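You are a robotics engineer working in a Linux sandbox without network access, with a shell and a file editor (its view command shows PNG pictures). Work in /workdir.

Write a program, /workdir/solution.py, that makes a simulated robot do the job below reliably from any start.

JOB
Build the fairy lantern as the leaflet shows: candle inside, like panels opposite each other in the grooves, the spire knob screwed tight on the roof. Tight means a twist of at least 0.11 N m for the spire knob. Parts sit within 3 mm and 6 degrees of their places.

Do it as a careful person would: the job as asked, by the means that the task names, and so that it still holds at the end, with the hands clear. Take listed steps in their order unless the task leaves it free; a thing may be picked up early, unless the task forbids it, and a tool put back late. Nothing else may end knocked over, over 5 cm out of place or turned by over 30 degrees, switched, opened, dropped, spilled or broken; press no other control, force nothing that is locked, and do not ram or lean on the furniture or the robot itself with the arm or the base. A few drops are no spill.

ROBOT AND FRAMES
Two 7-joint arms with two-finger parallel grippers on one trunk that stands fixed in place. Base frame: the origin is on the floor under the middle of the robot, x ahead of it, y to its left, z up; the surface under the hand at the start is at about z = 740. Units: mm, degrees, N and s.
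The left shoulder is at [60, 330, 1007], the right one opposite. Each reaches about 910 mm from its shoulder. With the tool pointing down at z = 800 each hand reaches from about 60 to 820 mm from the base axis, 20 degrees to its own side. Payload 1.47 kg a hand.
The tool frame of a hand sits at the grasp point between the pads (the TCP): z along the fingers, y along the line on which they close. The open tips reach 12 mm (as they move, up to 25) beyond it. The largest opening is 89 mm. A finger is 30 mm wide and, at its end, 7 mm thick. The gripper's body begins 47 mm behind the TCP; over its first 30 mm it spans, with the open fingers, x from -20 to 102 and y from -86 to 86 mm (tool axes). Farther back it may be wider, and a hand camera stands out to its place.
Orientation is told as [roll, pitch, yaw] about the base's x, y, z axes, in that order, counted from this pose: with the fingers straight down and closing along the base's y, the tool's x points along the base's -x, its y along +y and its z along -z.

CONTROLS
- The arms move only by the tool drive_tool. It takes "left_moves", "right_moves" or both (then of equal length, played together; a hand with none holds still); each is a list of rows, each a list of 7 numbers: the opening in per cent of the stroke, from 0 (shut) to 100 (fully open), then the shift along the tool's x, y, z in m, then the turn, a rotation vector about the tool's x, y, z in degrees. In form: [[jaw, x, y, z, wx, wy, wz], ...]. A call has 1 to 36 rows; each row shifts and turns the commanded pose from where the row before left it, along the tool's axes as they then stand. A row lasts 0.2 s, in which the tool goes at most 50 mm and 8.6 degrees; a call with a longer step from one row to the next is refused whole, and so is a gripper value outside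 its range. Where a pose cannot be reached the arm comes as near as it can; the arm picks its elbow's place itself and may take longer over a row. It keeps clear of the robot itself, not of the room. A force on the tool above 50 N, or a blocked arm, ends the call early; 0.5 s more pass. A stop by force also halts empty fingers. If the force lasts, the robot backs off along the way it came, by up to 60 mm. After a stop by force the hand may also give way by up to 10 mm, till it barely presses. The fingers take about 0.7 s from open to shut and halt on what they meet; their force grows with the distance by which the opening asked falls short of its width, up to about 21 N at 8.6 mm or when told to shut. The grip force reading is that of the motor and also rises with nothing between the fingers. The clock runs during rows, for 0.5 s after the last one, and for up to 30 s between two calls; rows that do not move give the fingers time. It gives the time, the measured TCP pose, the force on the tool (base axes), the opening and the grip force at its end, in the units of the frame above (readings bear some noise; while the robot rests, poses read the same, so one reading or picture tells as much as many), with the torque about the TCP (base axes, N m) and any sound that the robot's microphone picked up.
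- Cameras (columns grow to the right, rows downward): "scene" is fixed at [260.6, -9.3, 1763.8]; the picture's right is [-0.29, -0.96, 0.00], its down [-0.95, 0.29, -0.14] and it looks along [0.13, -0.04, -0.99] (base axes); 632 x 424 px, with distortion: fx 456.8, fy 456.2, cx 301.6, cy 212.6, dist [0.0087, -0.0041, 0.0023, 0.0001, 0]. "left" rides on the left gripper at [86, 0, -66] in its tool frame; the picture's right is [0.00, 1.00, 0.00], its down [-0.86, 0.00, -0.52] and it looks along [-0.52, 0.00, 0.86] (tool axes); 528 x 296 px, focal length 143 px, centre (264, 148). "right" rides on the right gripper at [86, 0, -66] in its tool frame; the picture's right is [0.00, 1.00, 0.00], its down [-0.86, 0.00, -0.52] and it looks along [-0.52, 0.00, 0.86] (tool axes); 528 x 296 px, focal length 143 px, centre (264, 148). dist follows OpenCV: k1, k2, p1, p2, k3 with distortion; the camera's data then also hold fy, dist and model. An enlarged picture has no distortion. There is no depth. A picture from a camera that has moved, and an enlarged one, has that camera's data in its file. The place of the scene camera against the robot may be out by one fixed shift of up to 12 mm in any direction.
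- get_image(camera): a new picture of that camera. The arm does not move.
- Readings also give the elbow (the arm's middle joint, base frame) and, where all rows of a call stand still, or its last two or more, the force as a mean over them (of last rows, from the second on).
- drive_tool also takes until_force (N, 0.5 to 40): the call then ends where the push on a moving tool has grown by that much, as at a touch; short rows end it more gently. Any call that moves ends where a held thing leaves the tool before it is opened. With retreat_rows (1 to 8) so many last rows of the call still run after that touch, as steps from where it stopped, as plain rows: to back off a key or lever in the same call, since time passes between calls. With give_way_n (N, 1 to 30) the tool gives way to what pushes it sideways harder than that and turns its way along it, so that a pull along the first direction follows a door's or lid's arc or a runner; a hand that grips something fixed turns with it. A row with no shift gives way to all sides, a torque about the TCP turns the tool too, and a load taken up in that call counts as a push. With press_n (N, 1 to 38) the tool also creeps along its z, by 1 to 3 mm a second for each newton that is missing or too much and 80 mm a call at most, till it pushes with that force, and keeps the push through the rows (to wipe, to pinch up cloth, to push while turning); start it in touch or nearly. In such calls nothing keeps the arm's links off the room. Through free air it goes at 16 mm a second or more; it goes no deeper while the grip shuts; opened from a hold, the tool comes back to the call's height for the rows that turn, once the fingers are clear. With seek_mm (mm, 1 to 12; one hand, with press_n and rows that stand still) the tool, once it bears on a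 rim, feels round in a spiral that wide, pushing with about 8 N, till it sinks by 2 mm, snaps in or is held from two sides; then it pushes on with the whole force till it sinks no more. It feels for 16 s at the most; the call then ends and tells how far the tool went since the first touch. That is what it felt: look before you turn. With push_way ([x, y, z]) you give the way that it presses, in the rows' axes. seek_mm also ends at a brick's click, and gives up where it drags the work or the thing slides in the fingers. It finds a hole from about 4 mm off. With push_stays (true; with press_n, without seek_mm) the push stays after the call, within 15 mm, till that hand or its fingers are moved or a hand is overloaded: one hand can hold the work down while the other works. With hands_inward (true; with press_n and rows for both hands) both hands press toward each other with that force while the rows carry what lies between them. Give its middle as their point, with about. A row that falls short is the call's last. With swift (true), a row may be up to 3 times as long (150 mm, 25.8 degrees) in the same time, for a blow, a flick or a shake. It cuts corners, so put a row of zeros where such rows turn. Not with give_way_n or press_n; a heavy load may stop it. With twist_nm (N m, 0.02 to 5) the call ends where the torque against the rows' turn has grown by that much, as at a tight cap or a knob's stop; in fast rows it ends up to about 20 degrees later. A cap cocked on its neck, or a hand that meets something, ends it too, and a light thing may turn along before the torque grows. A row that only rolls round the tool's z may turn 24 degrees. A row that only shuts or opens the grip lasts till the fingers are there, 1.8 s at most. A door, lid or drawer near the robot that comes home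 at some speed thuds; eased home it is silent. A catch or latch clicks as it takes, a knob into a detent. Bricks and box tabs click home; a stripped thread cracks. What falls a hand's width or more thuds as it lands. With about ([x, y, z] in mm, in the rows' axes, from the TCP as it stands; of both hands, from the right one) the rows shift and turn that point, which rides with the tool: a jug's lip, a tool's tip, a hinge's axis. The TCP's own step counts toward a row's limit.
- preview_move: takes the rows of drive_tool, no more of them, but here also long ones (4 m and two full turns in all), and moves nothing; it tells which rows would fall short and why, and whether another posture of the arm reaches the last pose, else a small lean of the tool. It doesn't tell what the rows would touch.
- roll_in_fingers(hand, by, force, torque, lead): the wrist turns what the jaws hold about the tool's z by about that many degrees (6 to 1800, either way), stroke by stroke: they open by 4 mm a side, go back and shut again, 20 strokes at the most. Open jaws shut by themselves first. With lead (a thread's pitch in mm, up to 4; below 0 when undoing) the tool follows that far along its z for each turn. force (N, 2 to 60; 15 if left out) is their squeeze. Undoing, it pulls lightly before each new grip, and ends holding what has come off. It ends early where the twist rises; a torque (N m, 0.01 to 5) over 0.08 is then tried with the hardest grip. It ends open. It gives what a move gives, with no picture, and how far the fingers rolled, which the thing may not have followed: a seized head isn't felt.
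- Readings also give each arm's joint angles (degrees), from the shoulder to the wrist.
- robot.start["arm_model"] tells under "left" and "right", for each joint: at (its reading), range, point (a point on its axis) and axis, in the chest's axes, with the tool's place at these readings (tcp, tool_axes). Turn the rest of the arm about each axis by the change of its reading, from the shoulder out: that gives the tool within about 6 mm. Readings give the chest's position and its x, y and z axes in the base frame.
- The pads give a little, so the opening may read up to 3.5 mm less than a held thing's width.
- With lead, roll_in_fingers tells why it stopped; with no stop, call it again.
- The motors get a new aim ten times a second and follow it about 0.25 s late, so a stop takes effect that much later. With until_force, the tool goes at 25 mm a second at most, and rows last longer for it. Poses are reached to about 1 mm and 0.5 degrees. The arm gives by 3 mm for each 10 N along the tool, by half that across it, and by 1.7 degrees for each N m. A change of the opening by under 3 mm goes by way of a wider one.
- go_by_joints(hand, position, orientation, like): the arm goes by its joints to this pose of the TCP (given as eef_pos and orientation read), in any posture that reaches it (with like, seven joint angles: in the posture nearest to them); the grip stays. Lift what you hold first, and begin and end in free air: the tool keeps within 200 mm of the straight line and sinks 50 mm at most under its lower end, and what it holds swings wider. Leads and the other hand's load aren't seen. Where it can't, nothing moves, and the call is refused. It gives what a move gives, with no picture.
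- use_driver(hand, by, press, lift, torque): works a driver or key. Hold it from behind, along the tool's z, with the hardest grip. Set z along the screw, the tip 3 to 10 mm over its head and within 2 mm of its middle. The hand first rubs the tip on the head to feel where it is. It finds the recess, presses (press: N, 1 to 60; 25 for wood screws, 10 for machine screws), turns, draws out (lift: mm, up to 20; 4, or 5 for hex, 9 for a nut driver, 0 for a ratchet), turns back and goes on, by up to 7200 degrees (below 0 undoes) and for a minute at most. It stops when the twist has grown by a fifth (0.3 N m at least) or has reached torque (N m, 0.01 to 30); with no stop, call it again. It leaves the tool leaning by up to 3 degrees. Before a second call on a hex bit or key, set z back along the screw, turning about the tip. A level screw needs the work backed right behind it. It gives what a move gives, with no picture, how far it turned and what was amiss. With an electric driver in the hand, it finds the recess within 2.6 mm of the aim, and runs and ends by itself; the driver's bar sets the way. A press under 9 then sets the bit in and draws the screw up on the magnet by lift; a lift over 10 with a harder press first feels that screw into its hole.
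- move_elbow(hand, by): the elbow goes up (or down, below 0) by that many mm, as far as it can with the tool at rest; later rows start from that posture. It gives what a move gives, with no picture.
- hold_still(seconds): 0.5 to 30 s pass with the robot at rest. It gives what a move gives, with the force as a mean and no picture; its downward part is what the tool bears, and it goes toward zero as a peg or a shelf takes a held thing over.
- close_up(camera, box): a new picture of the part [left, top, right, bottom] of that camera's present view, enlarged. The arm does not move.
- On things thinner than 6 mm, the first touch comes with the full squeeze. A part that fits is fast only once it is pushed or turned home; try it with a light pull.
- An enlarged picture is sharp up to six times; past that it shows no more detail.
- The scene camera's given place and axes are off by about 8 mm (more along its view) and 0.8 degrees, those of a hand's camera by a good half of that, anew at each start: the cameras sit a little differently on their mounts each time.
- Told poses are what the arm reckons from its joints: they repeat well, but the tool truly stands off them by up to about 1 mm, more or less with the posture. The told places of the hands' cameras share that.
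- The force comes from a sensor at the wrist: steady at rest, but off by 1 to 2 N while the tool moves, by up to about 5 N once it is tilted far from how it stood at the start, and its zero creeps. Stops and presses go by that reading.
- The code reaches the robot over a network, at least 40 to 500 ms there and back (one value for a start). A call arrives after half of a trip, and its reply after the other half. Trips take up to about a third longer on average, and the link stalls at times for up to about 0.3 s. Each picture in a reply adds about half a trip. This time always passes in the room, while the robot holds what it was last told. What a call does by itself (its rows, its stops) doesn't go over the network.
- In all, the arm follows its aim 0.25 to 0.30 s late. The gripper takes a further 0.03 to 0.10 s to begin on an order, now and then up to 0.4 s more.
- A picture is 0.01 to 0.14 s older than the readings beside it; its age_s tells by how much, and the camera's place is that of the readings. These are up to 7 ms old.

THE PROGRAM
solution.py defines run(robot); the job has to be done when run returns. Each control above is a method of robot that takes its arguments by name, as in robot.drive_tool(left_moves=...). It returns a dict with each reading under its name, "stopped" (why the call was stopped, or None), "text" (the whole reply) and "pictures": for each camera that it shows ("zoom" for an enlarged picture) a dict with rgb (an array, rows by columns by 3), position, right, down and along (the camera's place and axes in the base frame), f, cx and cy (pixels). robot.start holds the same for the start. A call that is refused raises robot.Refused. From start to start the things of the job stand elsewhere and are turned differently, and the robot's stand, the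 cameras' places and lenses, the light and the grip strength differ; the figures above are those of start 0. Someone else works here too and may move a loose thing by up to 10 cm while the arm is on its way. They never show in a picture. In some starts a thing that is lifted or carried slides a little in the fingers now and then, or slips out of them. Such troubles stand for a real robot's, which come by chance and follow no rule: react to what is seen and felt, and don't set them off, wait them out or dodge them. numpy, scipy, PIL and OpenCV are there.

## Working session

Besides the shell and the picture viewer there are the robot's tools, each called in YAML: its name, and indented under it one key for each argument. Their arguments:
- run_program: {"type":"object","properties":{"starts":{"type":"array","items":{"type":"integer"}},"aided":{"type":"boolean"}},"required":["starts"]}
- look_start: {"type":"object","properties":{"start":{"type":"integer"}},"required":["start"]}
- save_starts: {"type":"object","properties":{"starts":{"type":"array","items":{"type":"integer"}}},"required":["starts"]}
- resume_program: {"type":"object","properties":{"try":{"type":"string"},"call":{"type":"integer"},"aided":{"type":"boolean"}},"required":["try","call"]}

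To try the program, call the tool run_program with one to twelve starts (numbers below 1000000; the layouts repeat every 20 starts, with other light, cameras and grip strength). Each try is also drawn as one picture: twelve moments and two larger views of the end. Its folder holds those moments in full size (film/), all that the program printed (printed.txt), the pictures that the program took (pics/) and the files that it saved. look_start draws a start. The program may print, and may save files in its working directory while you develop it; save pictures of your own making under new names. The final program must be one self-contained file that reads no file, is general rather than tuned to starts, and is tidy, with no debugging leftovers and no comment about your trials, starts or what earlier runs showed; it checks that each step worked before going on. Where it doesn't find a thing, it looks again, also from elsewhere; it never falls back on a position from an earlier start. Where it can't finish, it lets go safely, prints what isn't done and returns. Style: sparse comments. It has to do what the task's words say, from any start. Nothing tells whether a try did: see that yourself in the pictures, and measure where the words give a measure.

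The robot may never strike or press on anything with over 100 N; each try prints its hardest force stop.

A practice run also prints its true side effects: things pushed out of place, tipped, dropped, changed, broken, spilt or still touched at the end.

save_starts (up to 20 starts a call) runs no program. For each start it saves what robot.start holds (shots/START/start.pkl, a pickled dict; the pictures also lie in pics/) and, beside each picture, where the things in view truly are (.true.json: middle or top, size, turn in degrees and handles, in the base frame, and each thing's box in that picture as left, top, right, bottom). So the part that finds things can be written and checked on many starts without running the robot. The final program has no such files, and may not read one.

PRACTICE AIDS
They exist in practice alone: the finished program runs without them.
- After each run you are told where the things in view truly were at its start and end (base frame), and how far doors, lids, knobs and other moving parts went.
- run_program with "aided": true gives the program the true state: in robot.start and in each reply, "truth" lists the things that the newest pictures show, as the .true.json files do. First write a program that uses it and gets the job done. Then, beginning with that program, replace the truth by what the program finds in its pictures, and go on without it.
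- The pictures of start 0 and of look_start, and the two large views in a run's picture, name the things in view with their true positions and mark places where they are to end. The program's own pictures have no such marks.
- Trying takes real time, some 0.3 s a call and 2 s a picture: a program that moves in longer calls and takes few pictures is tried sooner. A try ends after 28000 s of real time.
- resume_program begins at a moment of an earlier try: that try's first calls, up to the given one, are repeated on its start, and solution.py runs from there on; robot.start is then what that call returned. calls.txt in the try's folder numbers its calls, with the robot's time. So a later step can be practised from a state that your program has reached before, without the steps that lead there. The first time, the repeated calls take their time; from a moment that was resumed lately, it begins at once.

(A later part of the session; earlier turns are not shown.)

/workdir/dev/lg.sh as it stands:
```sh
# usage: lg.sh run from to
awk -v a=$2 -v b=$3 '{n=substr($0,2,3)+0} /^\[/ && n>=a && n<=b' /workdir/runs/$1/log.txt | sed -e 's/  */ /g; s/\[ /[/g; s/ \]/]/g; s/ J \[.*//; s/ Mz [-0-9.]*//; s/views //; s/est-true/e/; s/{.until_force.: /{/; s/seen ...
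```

```bash
cd /workdir; python3 dev/summ.py 016; sh dev/lg.sh 016_start312 60 260 190 | grep -v '^\[[0-9 ]*\] fit base.*sc 0.[6-9]' | head -150
```

```text
== 016_start306 The lantern is built.
    cand/l/p110/c165 relay
   [ 96 185] TROUBLE in seize : a candle was in the fingers' way
   [105 200] find_again [259.9 -49.4 768.8] lean 90.1 yaw -52.9 | est-true [-1.1 -0.4 -0.2] tilt 90 yaw -53.0 cpu 9.5
    cand/r/p70/c72; post/l+s; post/l+s dz-4; post/l; post/r+s; moon/l; moon/l/p30/c58; star/l; star/l; roof/r; spir/r/p-15/c92 relay spir/r dz6; [450   908] 
== 016_start312 The lantern is built.
    cand/r/p-30/c67; post/r; post/l+s+s+s x3 dz4;
   [144 352] TROUBLE in inspect : a post is not in its place
   [172 429] find_again [ 594.8 -107.9 822.1] lean 5.9 yaw 86.5 | est-true [0.8 0.1 0.1] tilt 7 yaw 90.0 cpu 69.8
   [187 492] TROUBLE in put : a base is not where it was
   [199 520] find_again [615.6 -27.5 760.8] lean 0.4 yaw 20.4 | est-true [ 0.6 0.5 -0.2] tilt 0 yaw -160.0 cpu 5.0
    post/r+s+s x2 sl3 dz-2;
   [219 599] TROUBLE in inspect : a post is not in its place
   [229 622] find_again [639.1 42.1 780.3] lean 89.7 yaw -175.1 | est-true [0.1 0.1 0.3] tilt 90 yaw 19.0 cpu 32.7
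    post/l/p90/c124 relay
   [254 704] hand_over done 
    post/l/p90/c126 dz121;
   [280 761] STOP drive_tool stopped in row 14 (right hand): the held thing left the tool; the commanded pose is now the measured one
   [280 761] TROUBLE in cross : a post slipped out of the fingers
   [290 781] find_again [487.6 52.9 810.7] lean 0.2 yaw -30.0 | est-true [ 0.6 0.9 -0.3] tilt 0 yaw -120.0 cpu 29.2
    post/l+s; post/l+s; moon/l/p15 sl6; moon/l; star/r sl18 dz7; star/l; roof/r; spir/r/c43 dz6; [562  1481] 
== 016_start316 The lantern is built.
    cand/l/p70/c62; post/r; post/r; post/r; post/r+s; moon/r; moon/l; star/r; star/l; roof/r; spir/r/p-50/c92 relay spir/r dz7; [402   838] 
[62 116] calibrate left [4 2.7 -11.2] [0.1 0.3 -0.3] bal [0.9900000095367432, 1.0, 0.9900000095367432] 
[62 116] take_stock 
[62 116] plan candle cost 70.9 left at [327.3 102.8 758] pitch 70 w 37 -> [0 0 14] 
[68 145] fit candle [21, 22] sc 0.70 [70 74] moved [0 -0.1 -0.1 0.9 2.3 0] [327.3 102.7 758] lean 88.8 yaw 88.7 | e [0.3 0.7 0] tilt 90 yaw -88.0
[68 145] fit candle [21, 22] sc 0.71 [71 74] moved [-0.7 2 -0.4 -15.2 -3.7 0.1] [327.4 102.7 758.1] lean 88.8 yaw -83.9 | e [0.4 0.7 0.1] tilt 90 yaw -88.0
[68 145] plan candle cost 67.4 right at [327.4 102.7 758.1] pitch -30 w 37 -> [0 0 14] 
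[74 160] fit candle [21, 22, 23] sc 0.75 [71 74 83] moved [0.4 -0.1 0.1 0.2 0.3 0] [327.3 102.8 757.7] lean 89.2 yaw -177.5 | e [0.3 0.8 -0.3] tilt 90 yaw -88.0
[77 167] seize right tcp [316.9 102.7 765.5] yaw -178 tip [2.3 -59.4] w 36.4 F [-1.1 -0.2 2.5]
[80 177] track_load slid -0.0 [545.3 -65 811.3] lean 0.1 yaw -0.1 | e [0.3 0 -0.7] tilt 1 yaw 145.0 
[82 181] drive 6 {6.0} STOPPED right tcp [538.7 -65.7 801.7] yaw 0 tip [0.3 -30.1] w 36.4 F [0 0.1 0.4]
[82 181] put dz -0.0 right tcp [538.7 -65.7 801.7] yaw 0 tip [0.3 -30.1] w 36.4 F [0 0.1 0.4]
[90 196] fit candle [25, 26] sc 0.83 [87 86] moved [0.6 -0.5 -0 0.1 0.1 0] [545.4 -65.4 791.3] lean 0.1 yaw 0.2 | e [-0.6 0.6 0.3] tilt 0 yaw 146.0
[90 196] fit candle [25, 26] sc 0.84 [87 87] moved [0.8 -0.6 -0.2 0.1 0.1 0] [545.6 -65.5 791.1] lean 0.2 yaw 0.2 | e [-0.4 0.5 0.1] tilt 0 yaw 146.0
[90 196] inspect ok 
[90 196] plan post cost 1.6 right at [569.4 94.7 813.1] pitch 0 w 18 -> [42.5 -42.5 10] 
[95 208] fit post [27, 28] sc 0.84 [87 84] moved [0.2 -0.4 0.3 -0 -0.1 0.9] [569.8 94.9 813.4] lean 0.1 yaw 90.1 | e [-0.2 -0.1 0.4] tilt 0 yaw -90.0
[95 208] plan post cost 1.5 right at [569.8 94.9 813.4] pitch 0 w 18 -> [42.5 -42.5 10] 
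[98 217] fit post [27, 28, 29] sc 0.85 [87 84 88] moved [-0 -0.1 0 0 0 0.1] [569.9 94.9 813.4] lean 0.1 yaw 90.2 | e [-0.1 -0.1 0.4] tilt 0 yaw -90.0
[101 223] seize right tcp [570.1 94.7 851.7] yaw 90 tip [-0 0.1] w 18.0 F [0.2 -0.1 -0.1]
[104 232] track_load slid -0.0 [586.9 -107.9 845.1] lean 0.1 yaw -90.2 | e [-0.1 0.1 0.1] tilt 0 yaw 90.0 
[106 235] drive 6 {6.0} STOPPED right tcp [587.7 -107.4 859.5] yaw -90 tip [-0 -0.1] w 18.0 F [0.8 -0.2 0]
[106 235] put dz 0.2 right tcp [587.7 -107.4 859.5] yaw -90 tip [-0 -0.1] w 18.0 F [0.8 -0.2 0]
[112 245] fit post [31, 32] sc 0.75 [80 73] moved [0.2 -0.4 0.1 0.2 -0.2 -0] [587.8 -107.9 820.8] lean 0.3 yaw 0.1 | e [-0.2 0.1 -0.2] tilt 0 yaw 90.0
[112 245] fit post [31, 32] sc 0.75 [80 73] moved [0.2 -0.5 0.4 0.1 -0.2 0.1] [587.8 -108 821.1] lean 0.2 yaw 0.2 | e [-0.2 0 0.1] tilt 0 yaw 90.0
[112 245] inspect ok 
[112 245] plan post cost 0.1 left at [639.2 94.7 813.2] pitch 0 w 18 -> [-42.5 -42.5 10] 
[117 258] fit post [33, 34] sc 0.86 [89 87] moved [1.2 0.7 -0.1 -0 -0.1 -1.6] [640.3 95.5 813.1] lean 0.1 yaw 0.1 | e [0.3 0.5 0.1] tilt 0 yaw -90.0
[117 258] plan post cost -1.1 left at [640.3 95.5 813.1] pitch 0 w 18 -> [-42.5 -42.5 10] 
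[119 262] fit post [33, 34, 35] sc 0.87 [89 87 89] moved [0 -0 0 0 -0 -0] [640.4 95.5 813.1] lean 0.1 yaw 0.1 | e [0.4 0.5 0.1] tilt 0 yaw -90.0
[122 269] seize left tcp [638.5 95 850.9] yaw 90 tip [0.2 -0.3] w 18.0 F [0.4 -0.4 0.3]
[125 275] track_load slid 0.0 [499.4 -107.1 844.3] lean 0.2 yaw 89.6 | e [0.4 -0.1 0.3] tilt 0 yaw 0.0 
[127 278] drive 6 {6.0} STOPPED left tcp [500.2 -107.6 868.6] yaw 180 tip [-0.1 0] w 18.0 F [-0.6 0.2 0.6]
[128 296] drive 2 {'press_n': 6, 'seek_mm': 3, 'push_way': [0.0038558323682048898, -0.0005380377073668287, 0.9999924215073701]} left tcp [502.7 -106.5 866.4] yaw 179 tip [-0.5 0.3] w 18.0 F 
[130 298] track_load slid -0.0 [503.2 -104.1 840.3] lean 0.1 yaw 89.7 | e [1.2 0.9 -1.7] tilt 3 yaw 0.0 
[132 302] drive 6 {6.0} STOPPED left tcp [503.3 -107.8 866.5] yaw 180 tip [-0.1 0.1] w 18.0 F [-0.5 0.1 1]
[133 319] drive 2 {'press_n': 6, 'seek_mm': 3, 'push_way': [0.002714912876510632, -0.00025188390123735623, 0.9999962828943781]} left tcp [504.4 -108.6 864.8] yaw -180 tip [0.2 -0.5] w 18.0 F
[135 321] track_load slid -0.0 [501 -108.7 839.7] lean 0.4 yaw 89.9 | e [1 0.3 -4.3] tilt 6 yaw 0.0 
[137 324] drive 6 {6.0} STOPPED left tcp [503.1 -107.7 864.9] yaw 180 tip [0.1 0.4] w 18.0 F [-0.3 -0.1 0.7]
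[138 342] drive 2 {'press_n': 6, 'seek_mm': 3, 'push_way': [0.00947075217155868, -8.033776133236903e-05, 0.9999551481937321]} left tcp [501 -108.4 863] yaw -179 tip [-0.1 -0] w 18.0 F [0.7 0
[138 342] put dz 4.5 left tcp [501 -108.4 863] yaw -179 tip [-0.1 -0] w 18.0 F [0.7 0.6 5.8]
[144 352] fit post [39, 40] sc 0.09 [10 7] moved [-0 -0 0 -0.1 0.1 0] [502.9 -107.5 821] lean 0.1 yaw -0.0 | e [-39.1 0.5 11] tilt 48 yaw 0.0
[144 352] fit post [39, 40] sc 0.09 [9 9] moved [-0.3 -0.6 1 -0.6 0.5 0.2] [502.6 -108.1 822] lean 0.7 yaw 0.1 | e [-39.4 -0.1 12] tilt 48 yaw 0.0
[144 352] TROUBLE in inspect : a post is not in its place
[155 374] fit post [41, 42, 43] sc 0.19 [19 9 34] moved [7.1 -8 1.2 -0.8 1.7 -2.3] [510 -115.5 822.2] lean 1.8 yaw -2.4 | e [-32 -7.5 12.2] tilt 48 yaw 0.0
[155 374] fit post [41, 42, 43] sc 0.19 [20 8 32] moved [0.4 -0.5 1.1 0.3 -0.1 -0.7] [510.4 -116 823.3] lean 1.7 yaw -3.1 | e [-31.6 -8 13.3] tilt 48 yaw 0.0
[155 374] fit post [41, 42, 43] sc 0.71 [79 47 75] moved [-6.8 10.4 -10.7 4 2.8 0.5] [501.8 91.5 820.2] lean 4.8 yaw 0.6 | e [1.8 -3.5 7.2] tilt 0 yaw -90.0
[155 374] fit post [41, 42, 43] sc 0.81 [86 72 65] moved [-2.5 3.8 -5.8 -1.7 -1.2 -1.4] [499 95.6 814.8] lean 2.8 yaw -0.9 | e [-1 0.6 1.8] tilt 0 yaw -90.0
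[155 374] fit post [41, 42, 43] sc 0.32 [50 23 23] moved [2.4 -0.8 -0.4 1.7 5.8 0.3] [509.2 -88.2 786.3] lean 45.8 yaw 60.6 | e [-32.8 19.8 -23.7] tilt 48 yaw 0.0
[155 374] fit post [41, 42, 43] sc 0.47 [67 25 26] moved [-1.3 1.9 -3.5 5.2 2.9 -3.4] [505.4 -92.4 786.9] lean 45.7 yaw 111.1 | e [-36.6 15.6 -23.1] tilt 48 yaw 0.0
[155 374] fit post [41, 42] sc 0.30 [63 13] moved [-4 -1.9 2.3 -1 2.3 0.4] [437.4 81.9 792.4] lean 42.4 yaw -44.5 | e [7.4 -13.1 -20.6] tilt 0 yaw -90.0
[155 374] fit post [41, 42] sc 0.25 [57 12] moved [0.7 1.4 2.1 -2 5.8 2.5] [439.8 81.6 793.5] lean 48.2 yaw -40.9 | e [9.8 -13.4 -19.5] tilt 0 yaw -90.0
[155 374] fit post [41, 42, 43] sc 0.27 [29 22 38] moved [4.4 -0.8 8 0.1 2.1 5.7] [511.3 -40.2 791.4] lean 42.1 yaw -52.3 | e [-30.7 67.8 -18.6] tilt 48 yaw 0.0
[155 374] fit post [41, 42, 43] sc 0.35 [48 25 41] moved [-0.2 -3.7 8.6 -0.2 5.5 6.3] [509.1 -40.1 793.2] lean 43.7 yaw 1.9 | e [-32.9 67.9 -16.8] tilt 48 yaw 0.0
[155 374] fit post [41, 42, 43] sc 0.29 [19 30 38] moved [-0.3 -0.7 -0.6 5.2 5.6 -10] [513.3 -52.9 808.8] lean 45.4 yaw -58.9 | e [-28.7 55.1 -1.2] tilt 48 yaw 0.0
[155 374] fit post [41, 42, 43] sc 0.39 [20 25 61] moved [0.6 2.1 0.5 7.2 -0.1 -10.7] [514.5 -51.3 810.6] lean 46.5 yaw 19.2 | e [-27.5 56.7 0.6] tilt 48 yaw 0.0
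[155 374] fit post [41, 42, 43] sc 0.63 [87 26 84] moved [19.5 12 4.1 -0 -0.4 0.9] [543.9 -15 760.5] lean 89.6 yaw 65.9 | e [1.9 93 -49.5] tilt 48 yaw 0.0
[155 374] fit post [41, 42, 43] sc 0.80 [82 75 84] moved [16.3 -1.3 5.5 -0 -0.1 -9] [545.4 -16.4 767.6] lean 89.9 yaw 89.8 | e [3.4 91.6 -42.4] tilt 48 yaw 0.0
[155 374] fit post [41, 42, 43] sc 0.31 [8 45 36] moved [3.7 -2.2 -1.8 -1.5 -1.6 5.2] [587.5 -40 795.4] lean 38.3 yaw -98.4 | e [-6.5 68 -26.6] tilt 7 yaw 90.0
[155 374] fit post [41, 42, 43] sc 0.49 [16 64 37] moved [3.9 -1.7 -1.9 -1.8 -2.5 -3.9] [589.4 -40.9 795] lean 37.1 yaw -82.6 | e [-4.6 67.1 -27] tilt 7 yaw 90.0
[155 374] fit post [41, 42, 43] sc 0.51 [41 64 47] moved [-1.4 -1.2 4.1 0.1 -2.2 -0.3] [489.5 -79.4 750.5] lean 87.8 yaw 83.4 | e [-52.5 28.6 -59.5] tilt 48 yaw 0.0
[155 374] fit post [41, 42, 43] sc 0.57 [38 77 54] moved [-0.3 -2.8 6.9 -4 -0.1 1] [492.4 -72.6 751] lean 87.8 yaw 108.7 | e [-49.6 35.4 -59] tilt 48 yaw 0.0
[172 429] fit post [46, 48, 49] sc 0.79 [68 76 85] moved [-3.1 3.6 1.1 5.6 1.9 26.4] [594.8 -107.9 822.1] lean 5.9 yaw 86.5 | e [0.8 0.1 0.1] tilt 7 yaw 90.0
[172 429] fit post [46, 49] sc 0.33 [2 62] moved [3.5 1.8 -0.7 1.4 -0.8 -0] [666.3 -115.6 785.3] lean 39.2 yaw 180.0 | e [72.3 -7.6 -36.7] tilt 7 yaw 90.0
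[172 429] fit post [46, 49] sc 0.33 [2 62] moved [0 0.1 -0.8 0 -0 -0] [666.8 -115.7 784.7] lean 39.2 yaw 180.0 | e [72.8 -7.7 -37.3] tilt 7 yaw 90.0
[172 429] fit post [49] sc 0.48 [56] moved [-1.9 -1.5 0 2.7 1.9 1.8] [649.7 -112.3 810.3] lean 42.0 yaw -177.5 | e [55.7 -4.3 -11.7] tilt 7 yaw 90.0
[172 429] fit post [49] sc 0.54 [61] moved [-0 -0.7 -0.7 2.3 -4.1 -2.3] [648.6 -113.2 808.4] lean 37.1 yaw -156.4 | e [54.6 -5.2 -13.6] tilt 7 yaw 90.0
[172 429] fit post [47, 48] sc 0.24 [17 33] moved [-1.8 -5.3 -1.6 2.8 1 3.4] [571.8 -323.2 827.6] lean 21.3 yaw 123.7 | e [-22.2 -215.2 5.6] tilt 7 yaw 90.0
[172 429] fit post [47, 48] sc 0.22 [6 45] moved [-6.7 1.6 -0.6 -2.8 -3.9 -7.5] [573 -324.6 829.3] lean 15.9 yaw -179.2 | e [-21 -216.6 7.3] tilt 7 yaw 90.0
[172 429] fit post [47] sc 0.51 [54] moved [-0.4 -2.6 -0.3 0.5 -0.2 8.4] [757.9 -503.6 784.7] lean 59.8 yaw -178.7 | e [163.9 -395.6 -37.3] tilt 7 yaw 90.0
[172 429] fit post [47] sc 0.60 [65] moved [-1.6 -1.1 -1.2 0.6 -6.7 -7.2] [758.8 -504.8 784.8] lean 53.9 yaw -171.4 | e [164.8 -396.8 -37.2] tilt 7 yaw 90.0
[172 429] fit post [47] sc 0.50 [53] moved [0.7 -1.3 -0.8 1 1.3 8.1] [744 -498.1 803.5] lean 61.4 yaw -178.4 | e [150 -390.1 -18.5] tilt 7 yaw 90.0
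[172 429] fit post [47] sc 0.57 [62] moved [0.1 -1.2 -1.1 0.8 -3.6 -8.4] [744.2 -498.4 803.5] lean 56.8 yaw -171.5 | e [150.2 -390.4 -18.5] tilt 7 yaw 90.0
[172 429] fit post [46, 48, 49] sc 0.34 [24 38 45] moved [-0.1 4 6.8 -0.8 0.1 -2.7] [574.4 -47.3 793.4] lean 40.1 yaw 131.5 | e [-19.6 60.7 -28.6] tilt 7 yaw 90.0
[172 429] fit post [46, 48, 49] sc 0.51 [23 1 69] moved [-1.2 -0.2 4.7 -1.1 0.1 14.4] [579.2 -45.4 792.4] lean 39.5 yaw 179.0 | e [-14.8 62.6 -29.6] tilt 7 yaw 90.0
[172 429] fit post [47] sc 0.51 [54] moved [1.6 4.8 0.9 -3.6 0.6 -17.3] [773.4 -507.4 768.5] lean 91.2 yaw -90.3 | e [179.4 -399.4 -53.5] tilt 7 yaw 90.0
[172 429] fit post [47] sc 0.57 [59] moved [0.1 1.9 0.2 -5.9 -2 -6.8] [773.5 -505.6 767.8] lean 91.4 yaw -83.5 | e [179.5 -397.6 -54.2] tilt 7 yaw 90.0
[172 429] find_again [594.8 -107.9 822.1] lean 5.9 yaw 86.5 | e [0.8 0.1 0.1] tilt 7 yaw 90.0 cpu 69.8
[172 429] plan post cost 14.6 right at [594.8 -107.9 822.1] pitch 0 w 18 -> [42.5 42.5 10] 
[178 472] fit post [50, 51] sc 0.50 [53 47] moved [5 -2.8 3.9 -3.5 -2.5 2.1] [598.3 -103.1 825.6] lean 3.1 yaw 88.5 | e [4.3 4.9 3.6] tilt 7 yaw 90.0
[178 472] fit post [50, 51] sc 0.71 [83 64] moved [-0.2 0.4 0.2 1 -0.3 -17.9] [594.5 -108.2 822.3] lean 6.9 yaw 90.6 | e [0.5 -0.2 0.3] tilt 7 yaw 90.0
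[178 472] plan post cost 14.2 right at [594.5 -108.2 822.3] pitch 0 w 18 -> [42.5 42.5 10] 
[181 478] fit post [50, 51, 52] sc 0.71 [84 64 72] moved [-0 0 -0 0 0 -0.2] [594.4 -108.3 822.3] lean 6.9 yaw 90.4 | e [0.4 -0.3 0.3] tilt 7 yaw 90.0
[184 485] seize right tcp [599.1 -107.8 860] yaw -179 tip [-0.1 6.7] w 18.4 F [-0.1 -0.1 0.2]
[187 492] track_load slid -0.0 [588 -23.4 844.9] lean 0.1 yaw 0.1 | e [-0 4.6 0.9] tilt 15 yaw 0.0 
[187 492] fit base [53] sc 0.07 [7] moved [0 0.7 0 -0 0 3] [545.4 -64.3 761] lean 0.0 yaw 3.0 | e [-69.6 -36.3 -0] tilt 0 yaw -160.0
[187 492] fit base [53] sc 0.07 [7] moved [-0.1 0.9 0 -0 0 2.8] [545.3 -64.1 761] lean 0.0 yaw 2.8 | e [-69.7 -36.1 -0] tilt 0 yaw -160.0
[187 492] TROUBLE in put : a base is not where it was
[188 500] SOUND ['heard: thud']
[199 520] fit base [54, 55, 56] sc 0.28 [29 28 27] moved [-1.4 8.5 -0 0.6 0.8 0.5] [623.1 -47.5 760.9] lean 1.0 yaw 20.5 | e [8.1 -19.5 -0.1] tilt 0 yaw -160.0
[199 520] find_again [615.6 -27.5 760.8] lean 0.4 yaw 20.4 | e [0.6 0.5 -0.2] tilt 0 yaw -160.0 cpu 5.0
[204 540] track_load slid 3.1 [641.5 26.9 842.5] lean 0.5 yaw 20.4 | e [-1.5 3.9 3.5] tilt 12 yaw 20.0 
[206 543] drive 6 {6.0} STOPPED right tcp [641.6 26.1 874.3] yaw 110 tip [0.3 0.2] w 18.0 F [0 0 0]
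[207 561] drive 2 {'press_n': 6, 'seek_mm': 3, 'push_way': [0.002146391345521466, -0.004431414061582674, 0.9999878777133284]} right tcp [640.8 24.5 870.2] yaw 111 tip [0.4 -0.3] w 18.0 F [1.
[209 562] track_load slid -0.0 [639.8 22.3 840.1] lean 0.9 yaw 21.6 | e [-2.2 6.3 1.1] tilt 21 yaw 22.0 
[211 566] drive 6 {6.0} STOPPED right tcp [641.2 26.9 870.7] yaw 110 tip [0.9 0.7] w 18.0 F [0.1 -0.4 0.2]
[212 584] drive 2 {'press_n': 6, 'seek_mm': 3, 'push_way': [0.02474892240884554, -0.004536913592838088, 0.9996834035106575]} right tcp [642.2 27.4 859.7] yaw 110 tip [0.8 0.1] w 18.0 F [-0.7
[212 584] put dz -2.3 right tcp [642.2 27.4 859.7] yaw 110 tip [0.8 0.1] w 18.0 F [-0.7 1.1 6]
[219 599] fit post [59, 60] sc 0.10 [10 9] moved [-0 0 -0 -0 -0 0] [640.9 26.2 820.9] lean 0.4 yaw 20.5 | e [1.9 -15.8 40.9] tilt 90 yaw 19.0
[219 599] fit post [59, 60] sc 0.19 [24 15] moved [-2.2 0 -0.2 -0.4 -6.1 -0] [638.8 25.5 820.6] lean 5.8 yaw 20.5 | e [-0.2 -16.5 40.6] tilt 90 yaw 19.0
[219 599] TROUBLE in inspect : a post is not in its place
[229 622] fit post [61, 62, 63] sc 0.21 [22 13 35] moved [5.7 -0.2 2.6 -1 -3.3 -1.1] [646.3 28 823.5] lean 3.2 yaw 19.4 | e [7.3 -14 43.5] tilt 90 yaw 19.0
[229 622] fit post [61, 62, 63] sc 0.22 [21 14 35] moved [0.8 -2.8 1 -1 0.6 1.3] [648 25.6 824.6] lean 3.0 yaw 20.7 | e [9 -16.4 44.6] tilt 90 yaw 19.0
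[229 622] fit post [61, 62, 63] sc 0.73 [65 78 76] moved [-8 1.8 0.8 -4.1 14.8 1.6] [639.1 42.1 780.3] lean 89.7 yaw -175.1 | e [0.1 0.1 0.3] tilt 90 yaw 19.0
[229 622] fit post [61, 62, 63] sc 0.73 [65 78 76] moved [13.5 4.7 4.5 -4.3 14.8 -0.6] [639.1 42.1 780.5] lean 89.9 yaw -155.1 | e [0.1 0.1 0.5] tilt 90 yaw 19.0
[229 622] fit post [61, 62, 63] sc 0.25 [46 20 20] moved [0.7 3.3 -3.6 -2.1 -0.7 6.7] [629.6 93.9 804.9] lean 19.3 yaw 67.1 | e [-9.4 51.9 24.9] tilt 90 yaw 19.0
[229 622] fit post [61, 62, 63] sc 0.25 [49 16 22] moved [1.6 1.6 5.5 0.4 -0.5 3.3] [632.4 96.1 813.4] lean 19.8 yaw 86.6 | e [-6.6 54.1 33.4] tilt 90 yaw 19.0
[229 622] fit post [61, 62, 63] sc 0.30 [38 22 12] moved [-2.4 -4.3 2.1 3.1 1.8 -4.3] [470.8 84.7 802.3] lean 41.8 yaw -155.7 | e [-29.2 -10.3 -10.7] tilt 0 yaw -90.0
[229 622] fit post [61, 62, 63] sc 0.40 [51 26 11] moved [-0.8 -0.3 1.5 0.7 -0.4 0.1] [470.3 84.8 803.9] lean 41.3 yaw -155.7 | e [-29.7 -10.2 -9.1] tilt 0 yaw -90.0
[229 622] fit post [61, 62, 63] sc 0.28 [43 29 16] moved [4.5 2.2 8.3 -2.4 -1.8 10.3] [616.5 -61.9 784.7] lean 58.0 yaw 64.3 | e [-22.5 -103.9 4.7] tilt 90 yaw 19.0
[229 622] fit post [61, 62, 63] sc 0.38 [67 25 19] moved [1.2 -0.8 9.6 -5.6 0.2 1.1] [617.5 -63.6 788.1] lean 56.2 yaw 109.5 | e [-21.5 -105.6 8.1] tilt 90 yaw 19.0
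[229 622] fit post [61, 62, 63] sc 0.25 [40 23 17] moved [7.5 2.1 4.4 -2.2 2.8 -5.9] [583.8 -49.7 780.2] lean 62.9 yaw 77.2 | e [-55.2 -91.7 0.2] tilt 90 yaw 19.0
[229 622] fit post [61, 62, 63] sc 0.36 [58 24 26] moved [1.5 0.5 11.3 0.8 0.7 -4.9] [584.5 -47.2 789.6] lean 61.1 yaw 150.1 | e [-54.5 -89.2 9.6] tilt 90 yaw 19.0
[229 622] fit post [61, 62, 63] sc 0.44 [8 82 10] moved [4.3 0.8 -2.1 -3.2 -3.3 0.5] [499 123.7 787.7] lean 71.7 yaw -88.0 | e [-1 28.7 -25.3] tilt 0 yaw -90.0
[229 622] fit post [61, 62, 63] sc 0.31 [7 77 7] moved [1.2 -2.4 -0.8 -3.9 2.8 18.4] [498.3 123 789.6] lean 71.9 yaw 2.3 | e [-1.7 28 -23.4] tilt 0 yaw -90.0
[229 622] fit post [61, 62, 63] sc 0.49 [47 50 52] moved [-6.3 -2.1 7.9 -4.1 15 -0.2] [632.1 62.4 780.6] lean 90.1 yaw -166.2 | e [-6.9 20.4 0.6] tilt 90 yaw 19.0
[229 622] fit post [61, 62, 63] sc 0.60 [53 57 66] moved [0 0.1 14.2 -0 0.7 0.2] [636.8 49 780.5] lean 90.8 yaw 141.6 | e [-2.2 7 0.5] tilt 90 yaw 19.0
[229 622] find_again [639.1 42.1 780.3] lean 89.7 yaw -175.1 | e [0.1 0.1 0.3] tilt 90 yaw 19.0 cpu 32.7
[229 622] plan post cost 123.8 left at [639.1 42.1 780.3] pitch 90 w 18 relay -> [42.5 42.5 10] 
[233 659] fit post [64, 65] sc 0.81 [81 84] moved [0.9 -0.5 0.3 -0.2 0.1 -0.9] [639.5 42.5 779.4] lean 89.8 yaw 147.7 | e [0.5 0.5 -0.6] tilt 90 yaw 19.0
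[233 659] plan post cost 125.6 left at [639.5 42.5 779.4] pitch 90 w 18 relay -> [42.5 42.5 10] 
[237 669] fit post [64, 65, 66] sc 0.76 [79 82 67] moved [-1 0.6 -0.3 -0.1 0 -0.5] [639.1 42.1 780.5] lean 89.9 yaw 37.5 | e [0.1 0.1 0.5] tilt 90 yaw 19.0
[240 677] seize left tcp [628.1 73.1 793.8] yaw -70 tip [0.2 -0.5] w 18.0 F [-0.7 -0.6 0.5]
[248 692] fit post [67, 68] sc 0.77 [80 79] moved [0.2 0.6 -0.3 0 0.3 -0.1] [616.6 -29.3 965.5] lean 135.4 yaw -89.8 | e [-0.4 -0.3 0.5] tilt 135 yaw 0.0
[251 699] seize right tcp [616.3 -55.9 992.5] yaw -180 tip [44.5 -0.1] w 18.4 F [-0.1 -0.8 0.1]
[254 704] hand_over done 
[259 716] track_load slid 0.1 [640.4 26.4 844.3] lean 179.6 yaw -159.7 | e [-0.6 0.4 1.3] tilt 180 yaw -70.0 
```

View /workdir/runs/016_start312/film.png

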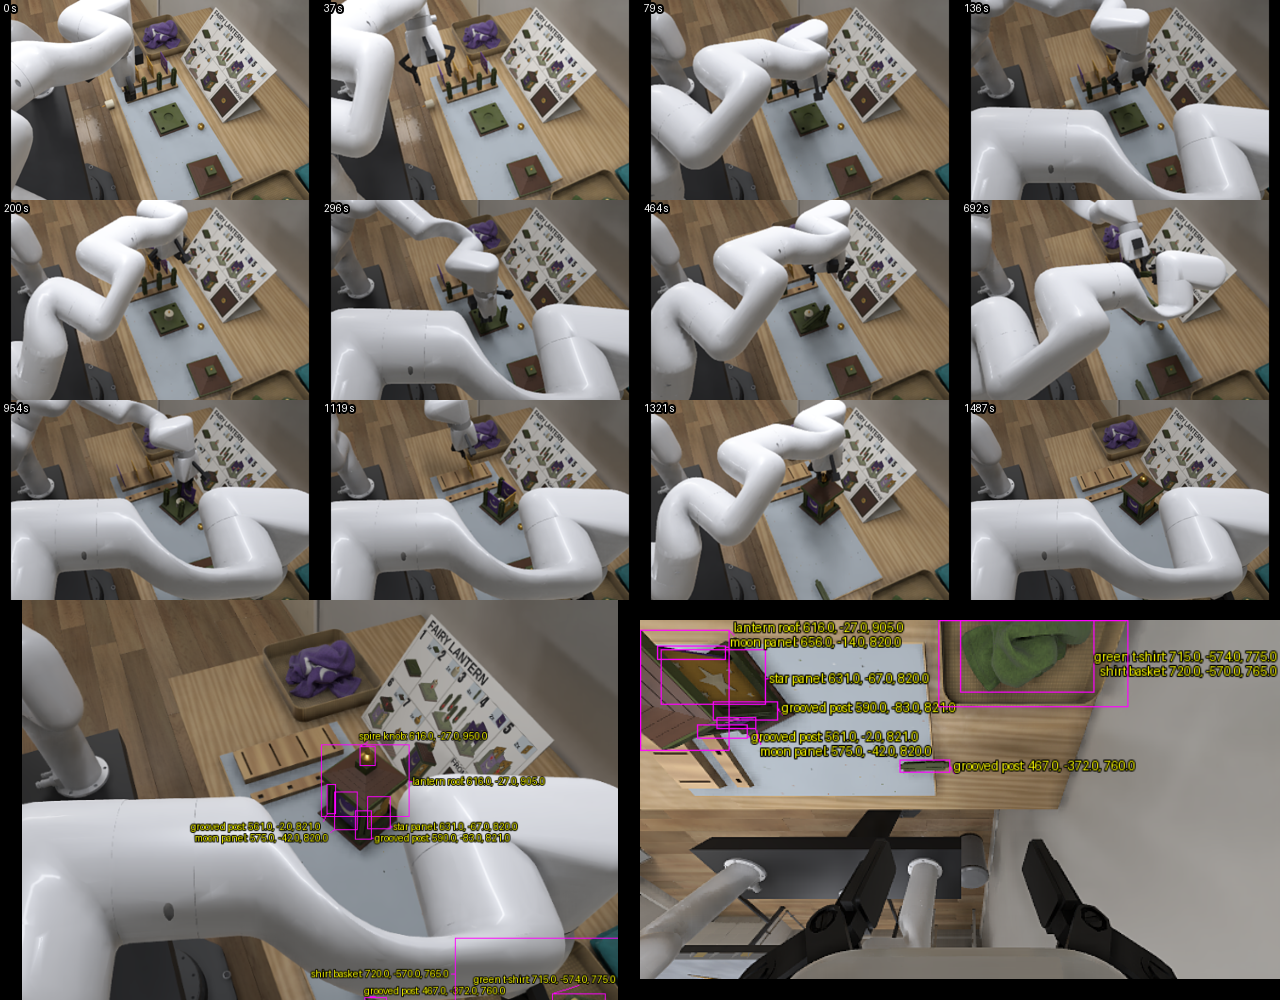

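```bash
cd /workdir; sh dev/lg.sh 016_start312 0 140 200 | grep -E 'fit base|calib'; cat dev/bias.py; python3 dev/bias.py 016
```

```text
[19 37] fit base [2, 4, 5] sc 0.62 [30 85 82] moved [1.9 3.2 -3.2 0.8 0.4 0.4] [545.9 -60.8 757.8] lean 0.9 yaw 0.4 | e [0.9 4.2 -3.2] tilt 0 yaw -90.0
[19 37] fit base [2, 4, 5] sc 0.55 [86 31 40] moved [6.2 19.8 -14.3 -0.2 -1.9 -0] [550.2 -68.2 746.7] lean 2.0 yaw -0.0 | e [5.2 -3.2 -14.3] tilt 0 yaw -90.0
[19 37] fit base [2, 4, 5] sc 0.29 [35 26 24] moved [-8.2 1.1 3.8 8.6 -0 0] [567.8 -62.9 764.8] lean 8.6 yaw 0.0 | e [22.8 2.1 3.8] tilt 0 yaw -90.0
[19 37] fit base [2, 4, 5] sc 0.25 [26 31 22] moved [3.6 0.8 7.2 1.7 0.1 -0] [523.6 -63.2 768.2] lean 1.7 yaw -0.0 | e [-21.4 1.8 7.2] tilt 0 yaw -90.0
[40 77] fit base [6, 7, 8, 9, 10, 11, 12, 13] sc 0.87 [88 88 88 85 83 89 87 86] moved [-1.2 -4.3 3.8 -0 -0 -0.3] [544.7 -65 761.6] lean 0.0 yaw 0.1 | e [-0.3 0 0.6] tilt 0 yaw -90.0
[40 77] fit base [6, 7, 8, 9, 10, 11, 12, 13] sc 0.87 [87 88 88 86 83 88 87 86] moved [0 0 0.1 -0 -0 0] [544.7 -64.9 761.1] lean 0.0 yaw 0.1 | e [-0.3 0.1 0.1] tilt 0 yaw -90.0
[40 77] calibrate right [-0.3 -2.8 -6.4] [0.3 0.3 0] bal [1.0499999523162842, 1.0, 0.9700000286102295] 
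[62 116] fit base [14, 15, 16, 17, 18, 19, 20] sc 0.88 [88 88 88 86 88 87 89] moved [0.6 0.3 -0.3 0 0 -0.2] [545.3 -64.6 760.8] lean 0.0 yaw -0.1 | e [0.3 0.4 -0.2] tilt 0 yaw -90.0
[62 116] fit base [14, 15, 16, 17, 18, 19, 20] sc 0.88 [88 88 88 86 88 87 89] moved [-0 0 -0 0 0 0] [545.3 -64.6 761] lean 0.0 yaw -0.1 | e [0.3 0.4 -0] tilt 0 yaw -90.0
[62 116] calibrate left [4 2.7 -11.2] [0.1 0.3 -0.3] bal [0.9900000095367432, 1.0, 0.9900000095367432] 
[80 177] fit base [24] sc 0.86 [88] moved [-0 -0.9 -0.1 -0 0 0.3] [545.3 -65.5 760.8] lean 0.0 yaw 0.2 | e [0.3 -0.5 -0.2] tilt 0 yaw -90.0
[90 196] fit base [25, 26] sc 0.88 [88 88] moved [-0.5 0.6 -0.1 -0 0 -0] [544.8 -64.9 760.9] lean 0.0 yaw 0.2 | e [-0.2 0.1 -0.1] tilt 0 yaw -90.0
[104 232] fit base [30] sc 0.86 [88] moved [0.4 -0.4 0.1 0 0 -0] [545.1 -65.3 761] lean 0.0 yaw 0.1 | e [0.1 -0.3 0] tilt 0 yaw -90.0
[112 245] fit base [31, 32] sc 0.84 [84 86] moved [-0.1 0.3 -0.2 0 0 -0] [545 -65 760.8] lean 0.0 yaw 0.1 | e [0 -0 -0.2] tilt 0 yaw -90.0
[125 275] fit base [36] sc 0.85 [86] moved [0.7 0.2 -0.1 0 -0 -0.2] [545.7 -64.8 760.8] lean 0.0 yaw -0.1 | e [0.7 0.2 -0.2] tilt 0 yaw -90.0
[130 298] fit base [37] sc 0.84 [85] moved [-0.2 0.1 -0.2 0 -0 -0] [545.5 -64.7 760.7] lean 0.0 yaw -0.1 | e [0.5 0.3 -0.3] tilt 0 yaw -90.0
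[135 321] fit base [38] sc 0.85 [86] moved [-0.1 -0 -0.2 0 0 -0.1] [545.4 -64.7 760.7] lean 0.0 yaw -0.2 | e [0.4 0.3 -0.3] tilt 0 yaw -90.0
import sys,re,glob,pickle,numpy as np
np.set_printoptions(precision=1,suppress=True,linewidth=200)
for run in sorted(glob.glob(f'/workdir/runs/{sys.argv[1]}*')):
    D=pickle.load(open(run+'/views.pkl','rb')); L=open(run+'/log.txt').read().split('\n'); E={}
    cal={l.split()[-1] and re.search(r'calibrate (\w+)',l)[1]:re.search(r'calibrate \w+ (\[.*\] \[.*\]) bal',l)[1] for l in L if re.search(r'\] calibrate',l)}
    for l in L:
        m=re.search(r'fit (\w+).* views \[([\d, ]+)\] sc (\S+).*est-true \[([^\]]*)\]',l)
        if m and float(m[3])>.6:
            idx=[int(i) for i in m[2].split(',')]; v=D[idx[-1]]; e=np.array(m[4].split(),float)
            if np.abs(e).max()<6 and (v['tag']=='pick' or (m[1]=='base' and v['tag'] in('put','inspect'))): E.setdefault((v['side'],v['tag']),[]).append(e)
    for s in ('left','right'):
        print(run[-3:],s[0],re.sub(r' +',' ',cal.get(s,'')).ljust(36),*[f"{t} {np.mean(E[s,t],0)}±{np.std(E[s,t],0)[:2].max():.1f}" for t in ('pick','put','inspect') if (s,t) in E])
306 l [ 0.4 3.4 -8.8] [-0.3 0.3 -0.3]      put [ 0.1 -0.1 -0. ]±0.3 inspect [ 0.1  0.  -0. ]±0.1
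306 r [ 1. -2.1 1. ] [-0. -0.3 -0.6]       put [-0.1  0.1 -0.1]±0.4 inspect [-0.1 -0.1 -0.1]±0.1
312 l [ 4. 2.7 -11.2] [ 0.1 0.3 -0.3]      put [ 0.1  0.3 -0.1]±0.4 inspect [-0.2  0.4  0. ]±0.4
312 r [-0.3 -2.8 -6.4] [0.3 0.3 0. ]       put [-0.1  0.  -0. ]±0.6 inspect [-0.4  0.  -0.1]±0.4
316 l [ 0.9 -1.2 0.6] [-0.2 -0.1 0. ]      put [0.  0.4 0.1]±0.3 inspect [0.1 0.1 0.1]±0.2
316 r [-4. 3.7 -2. ] [ 0. -0.1 -0.1]       put [ 0.2 -0.1  0.1]±0.3 inspect [ 0.1 -0.   0.1]±0.2
```

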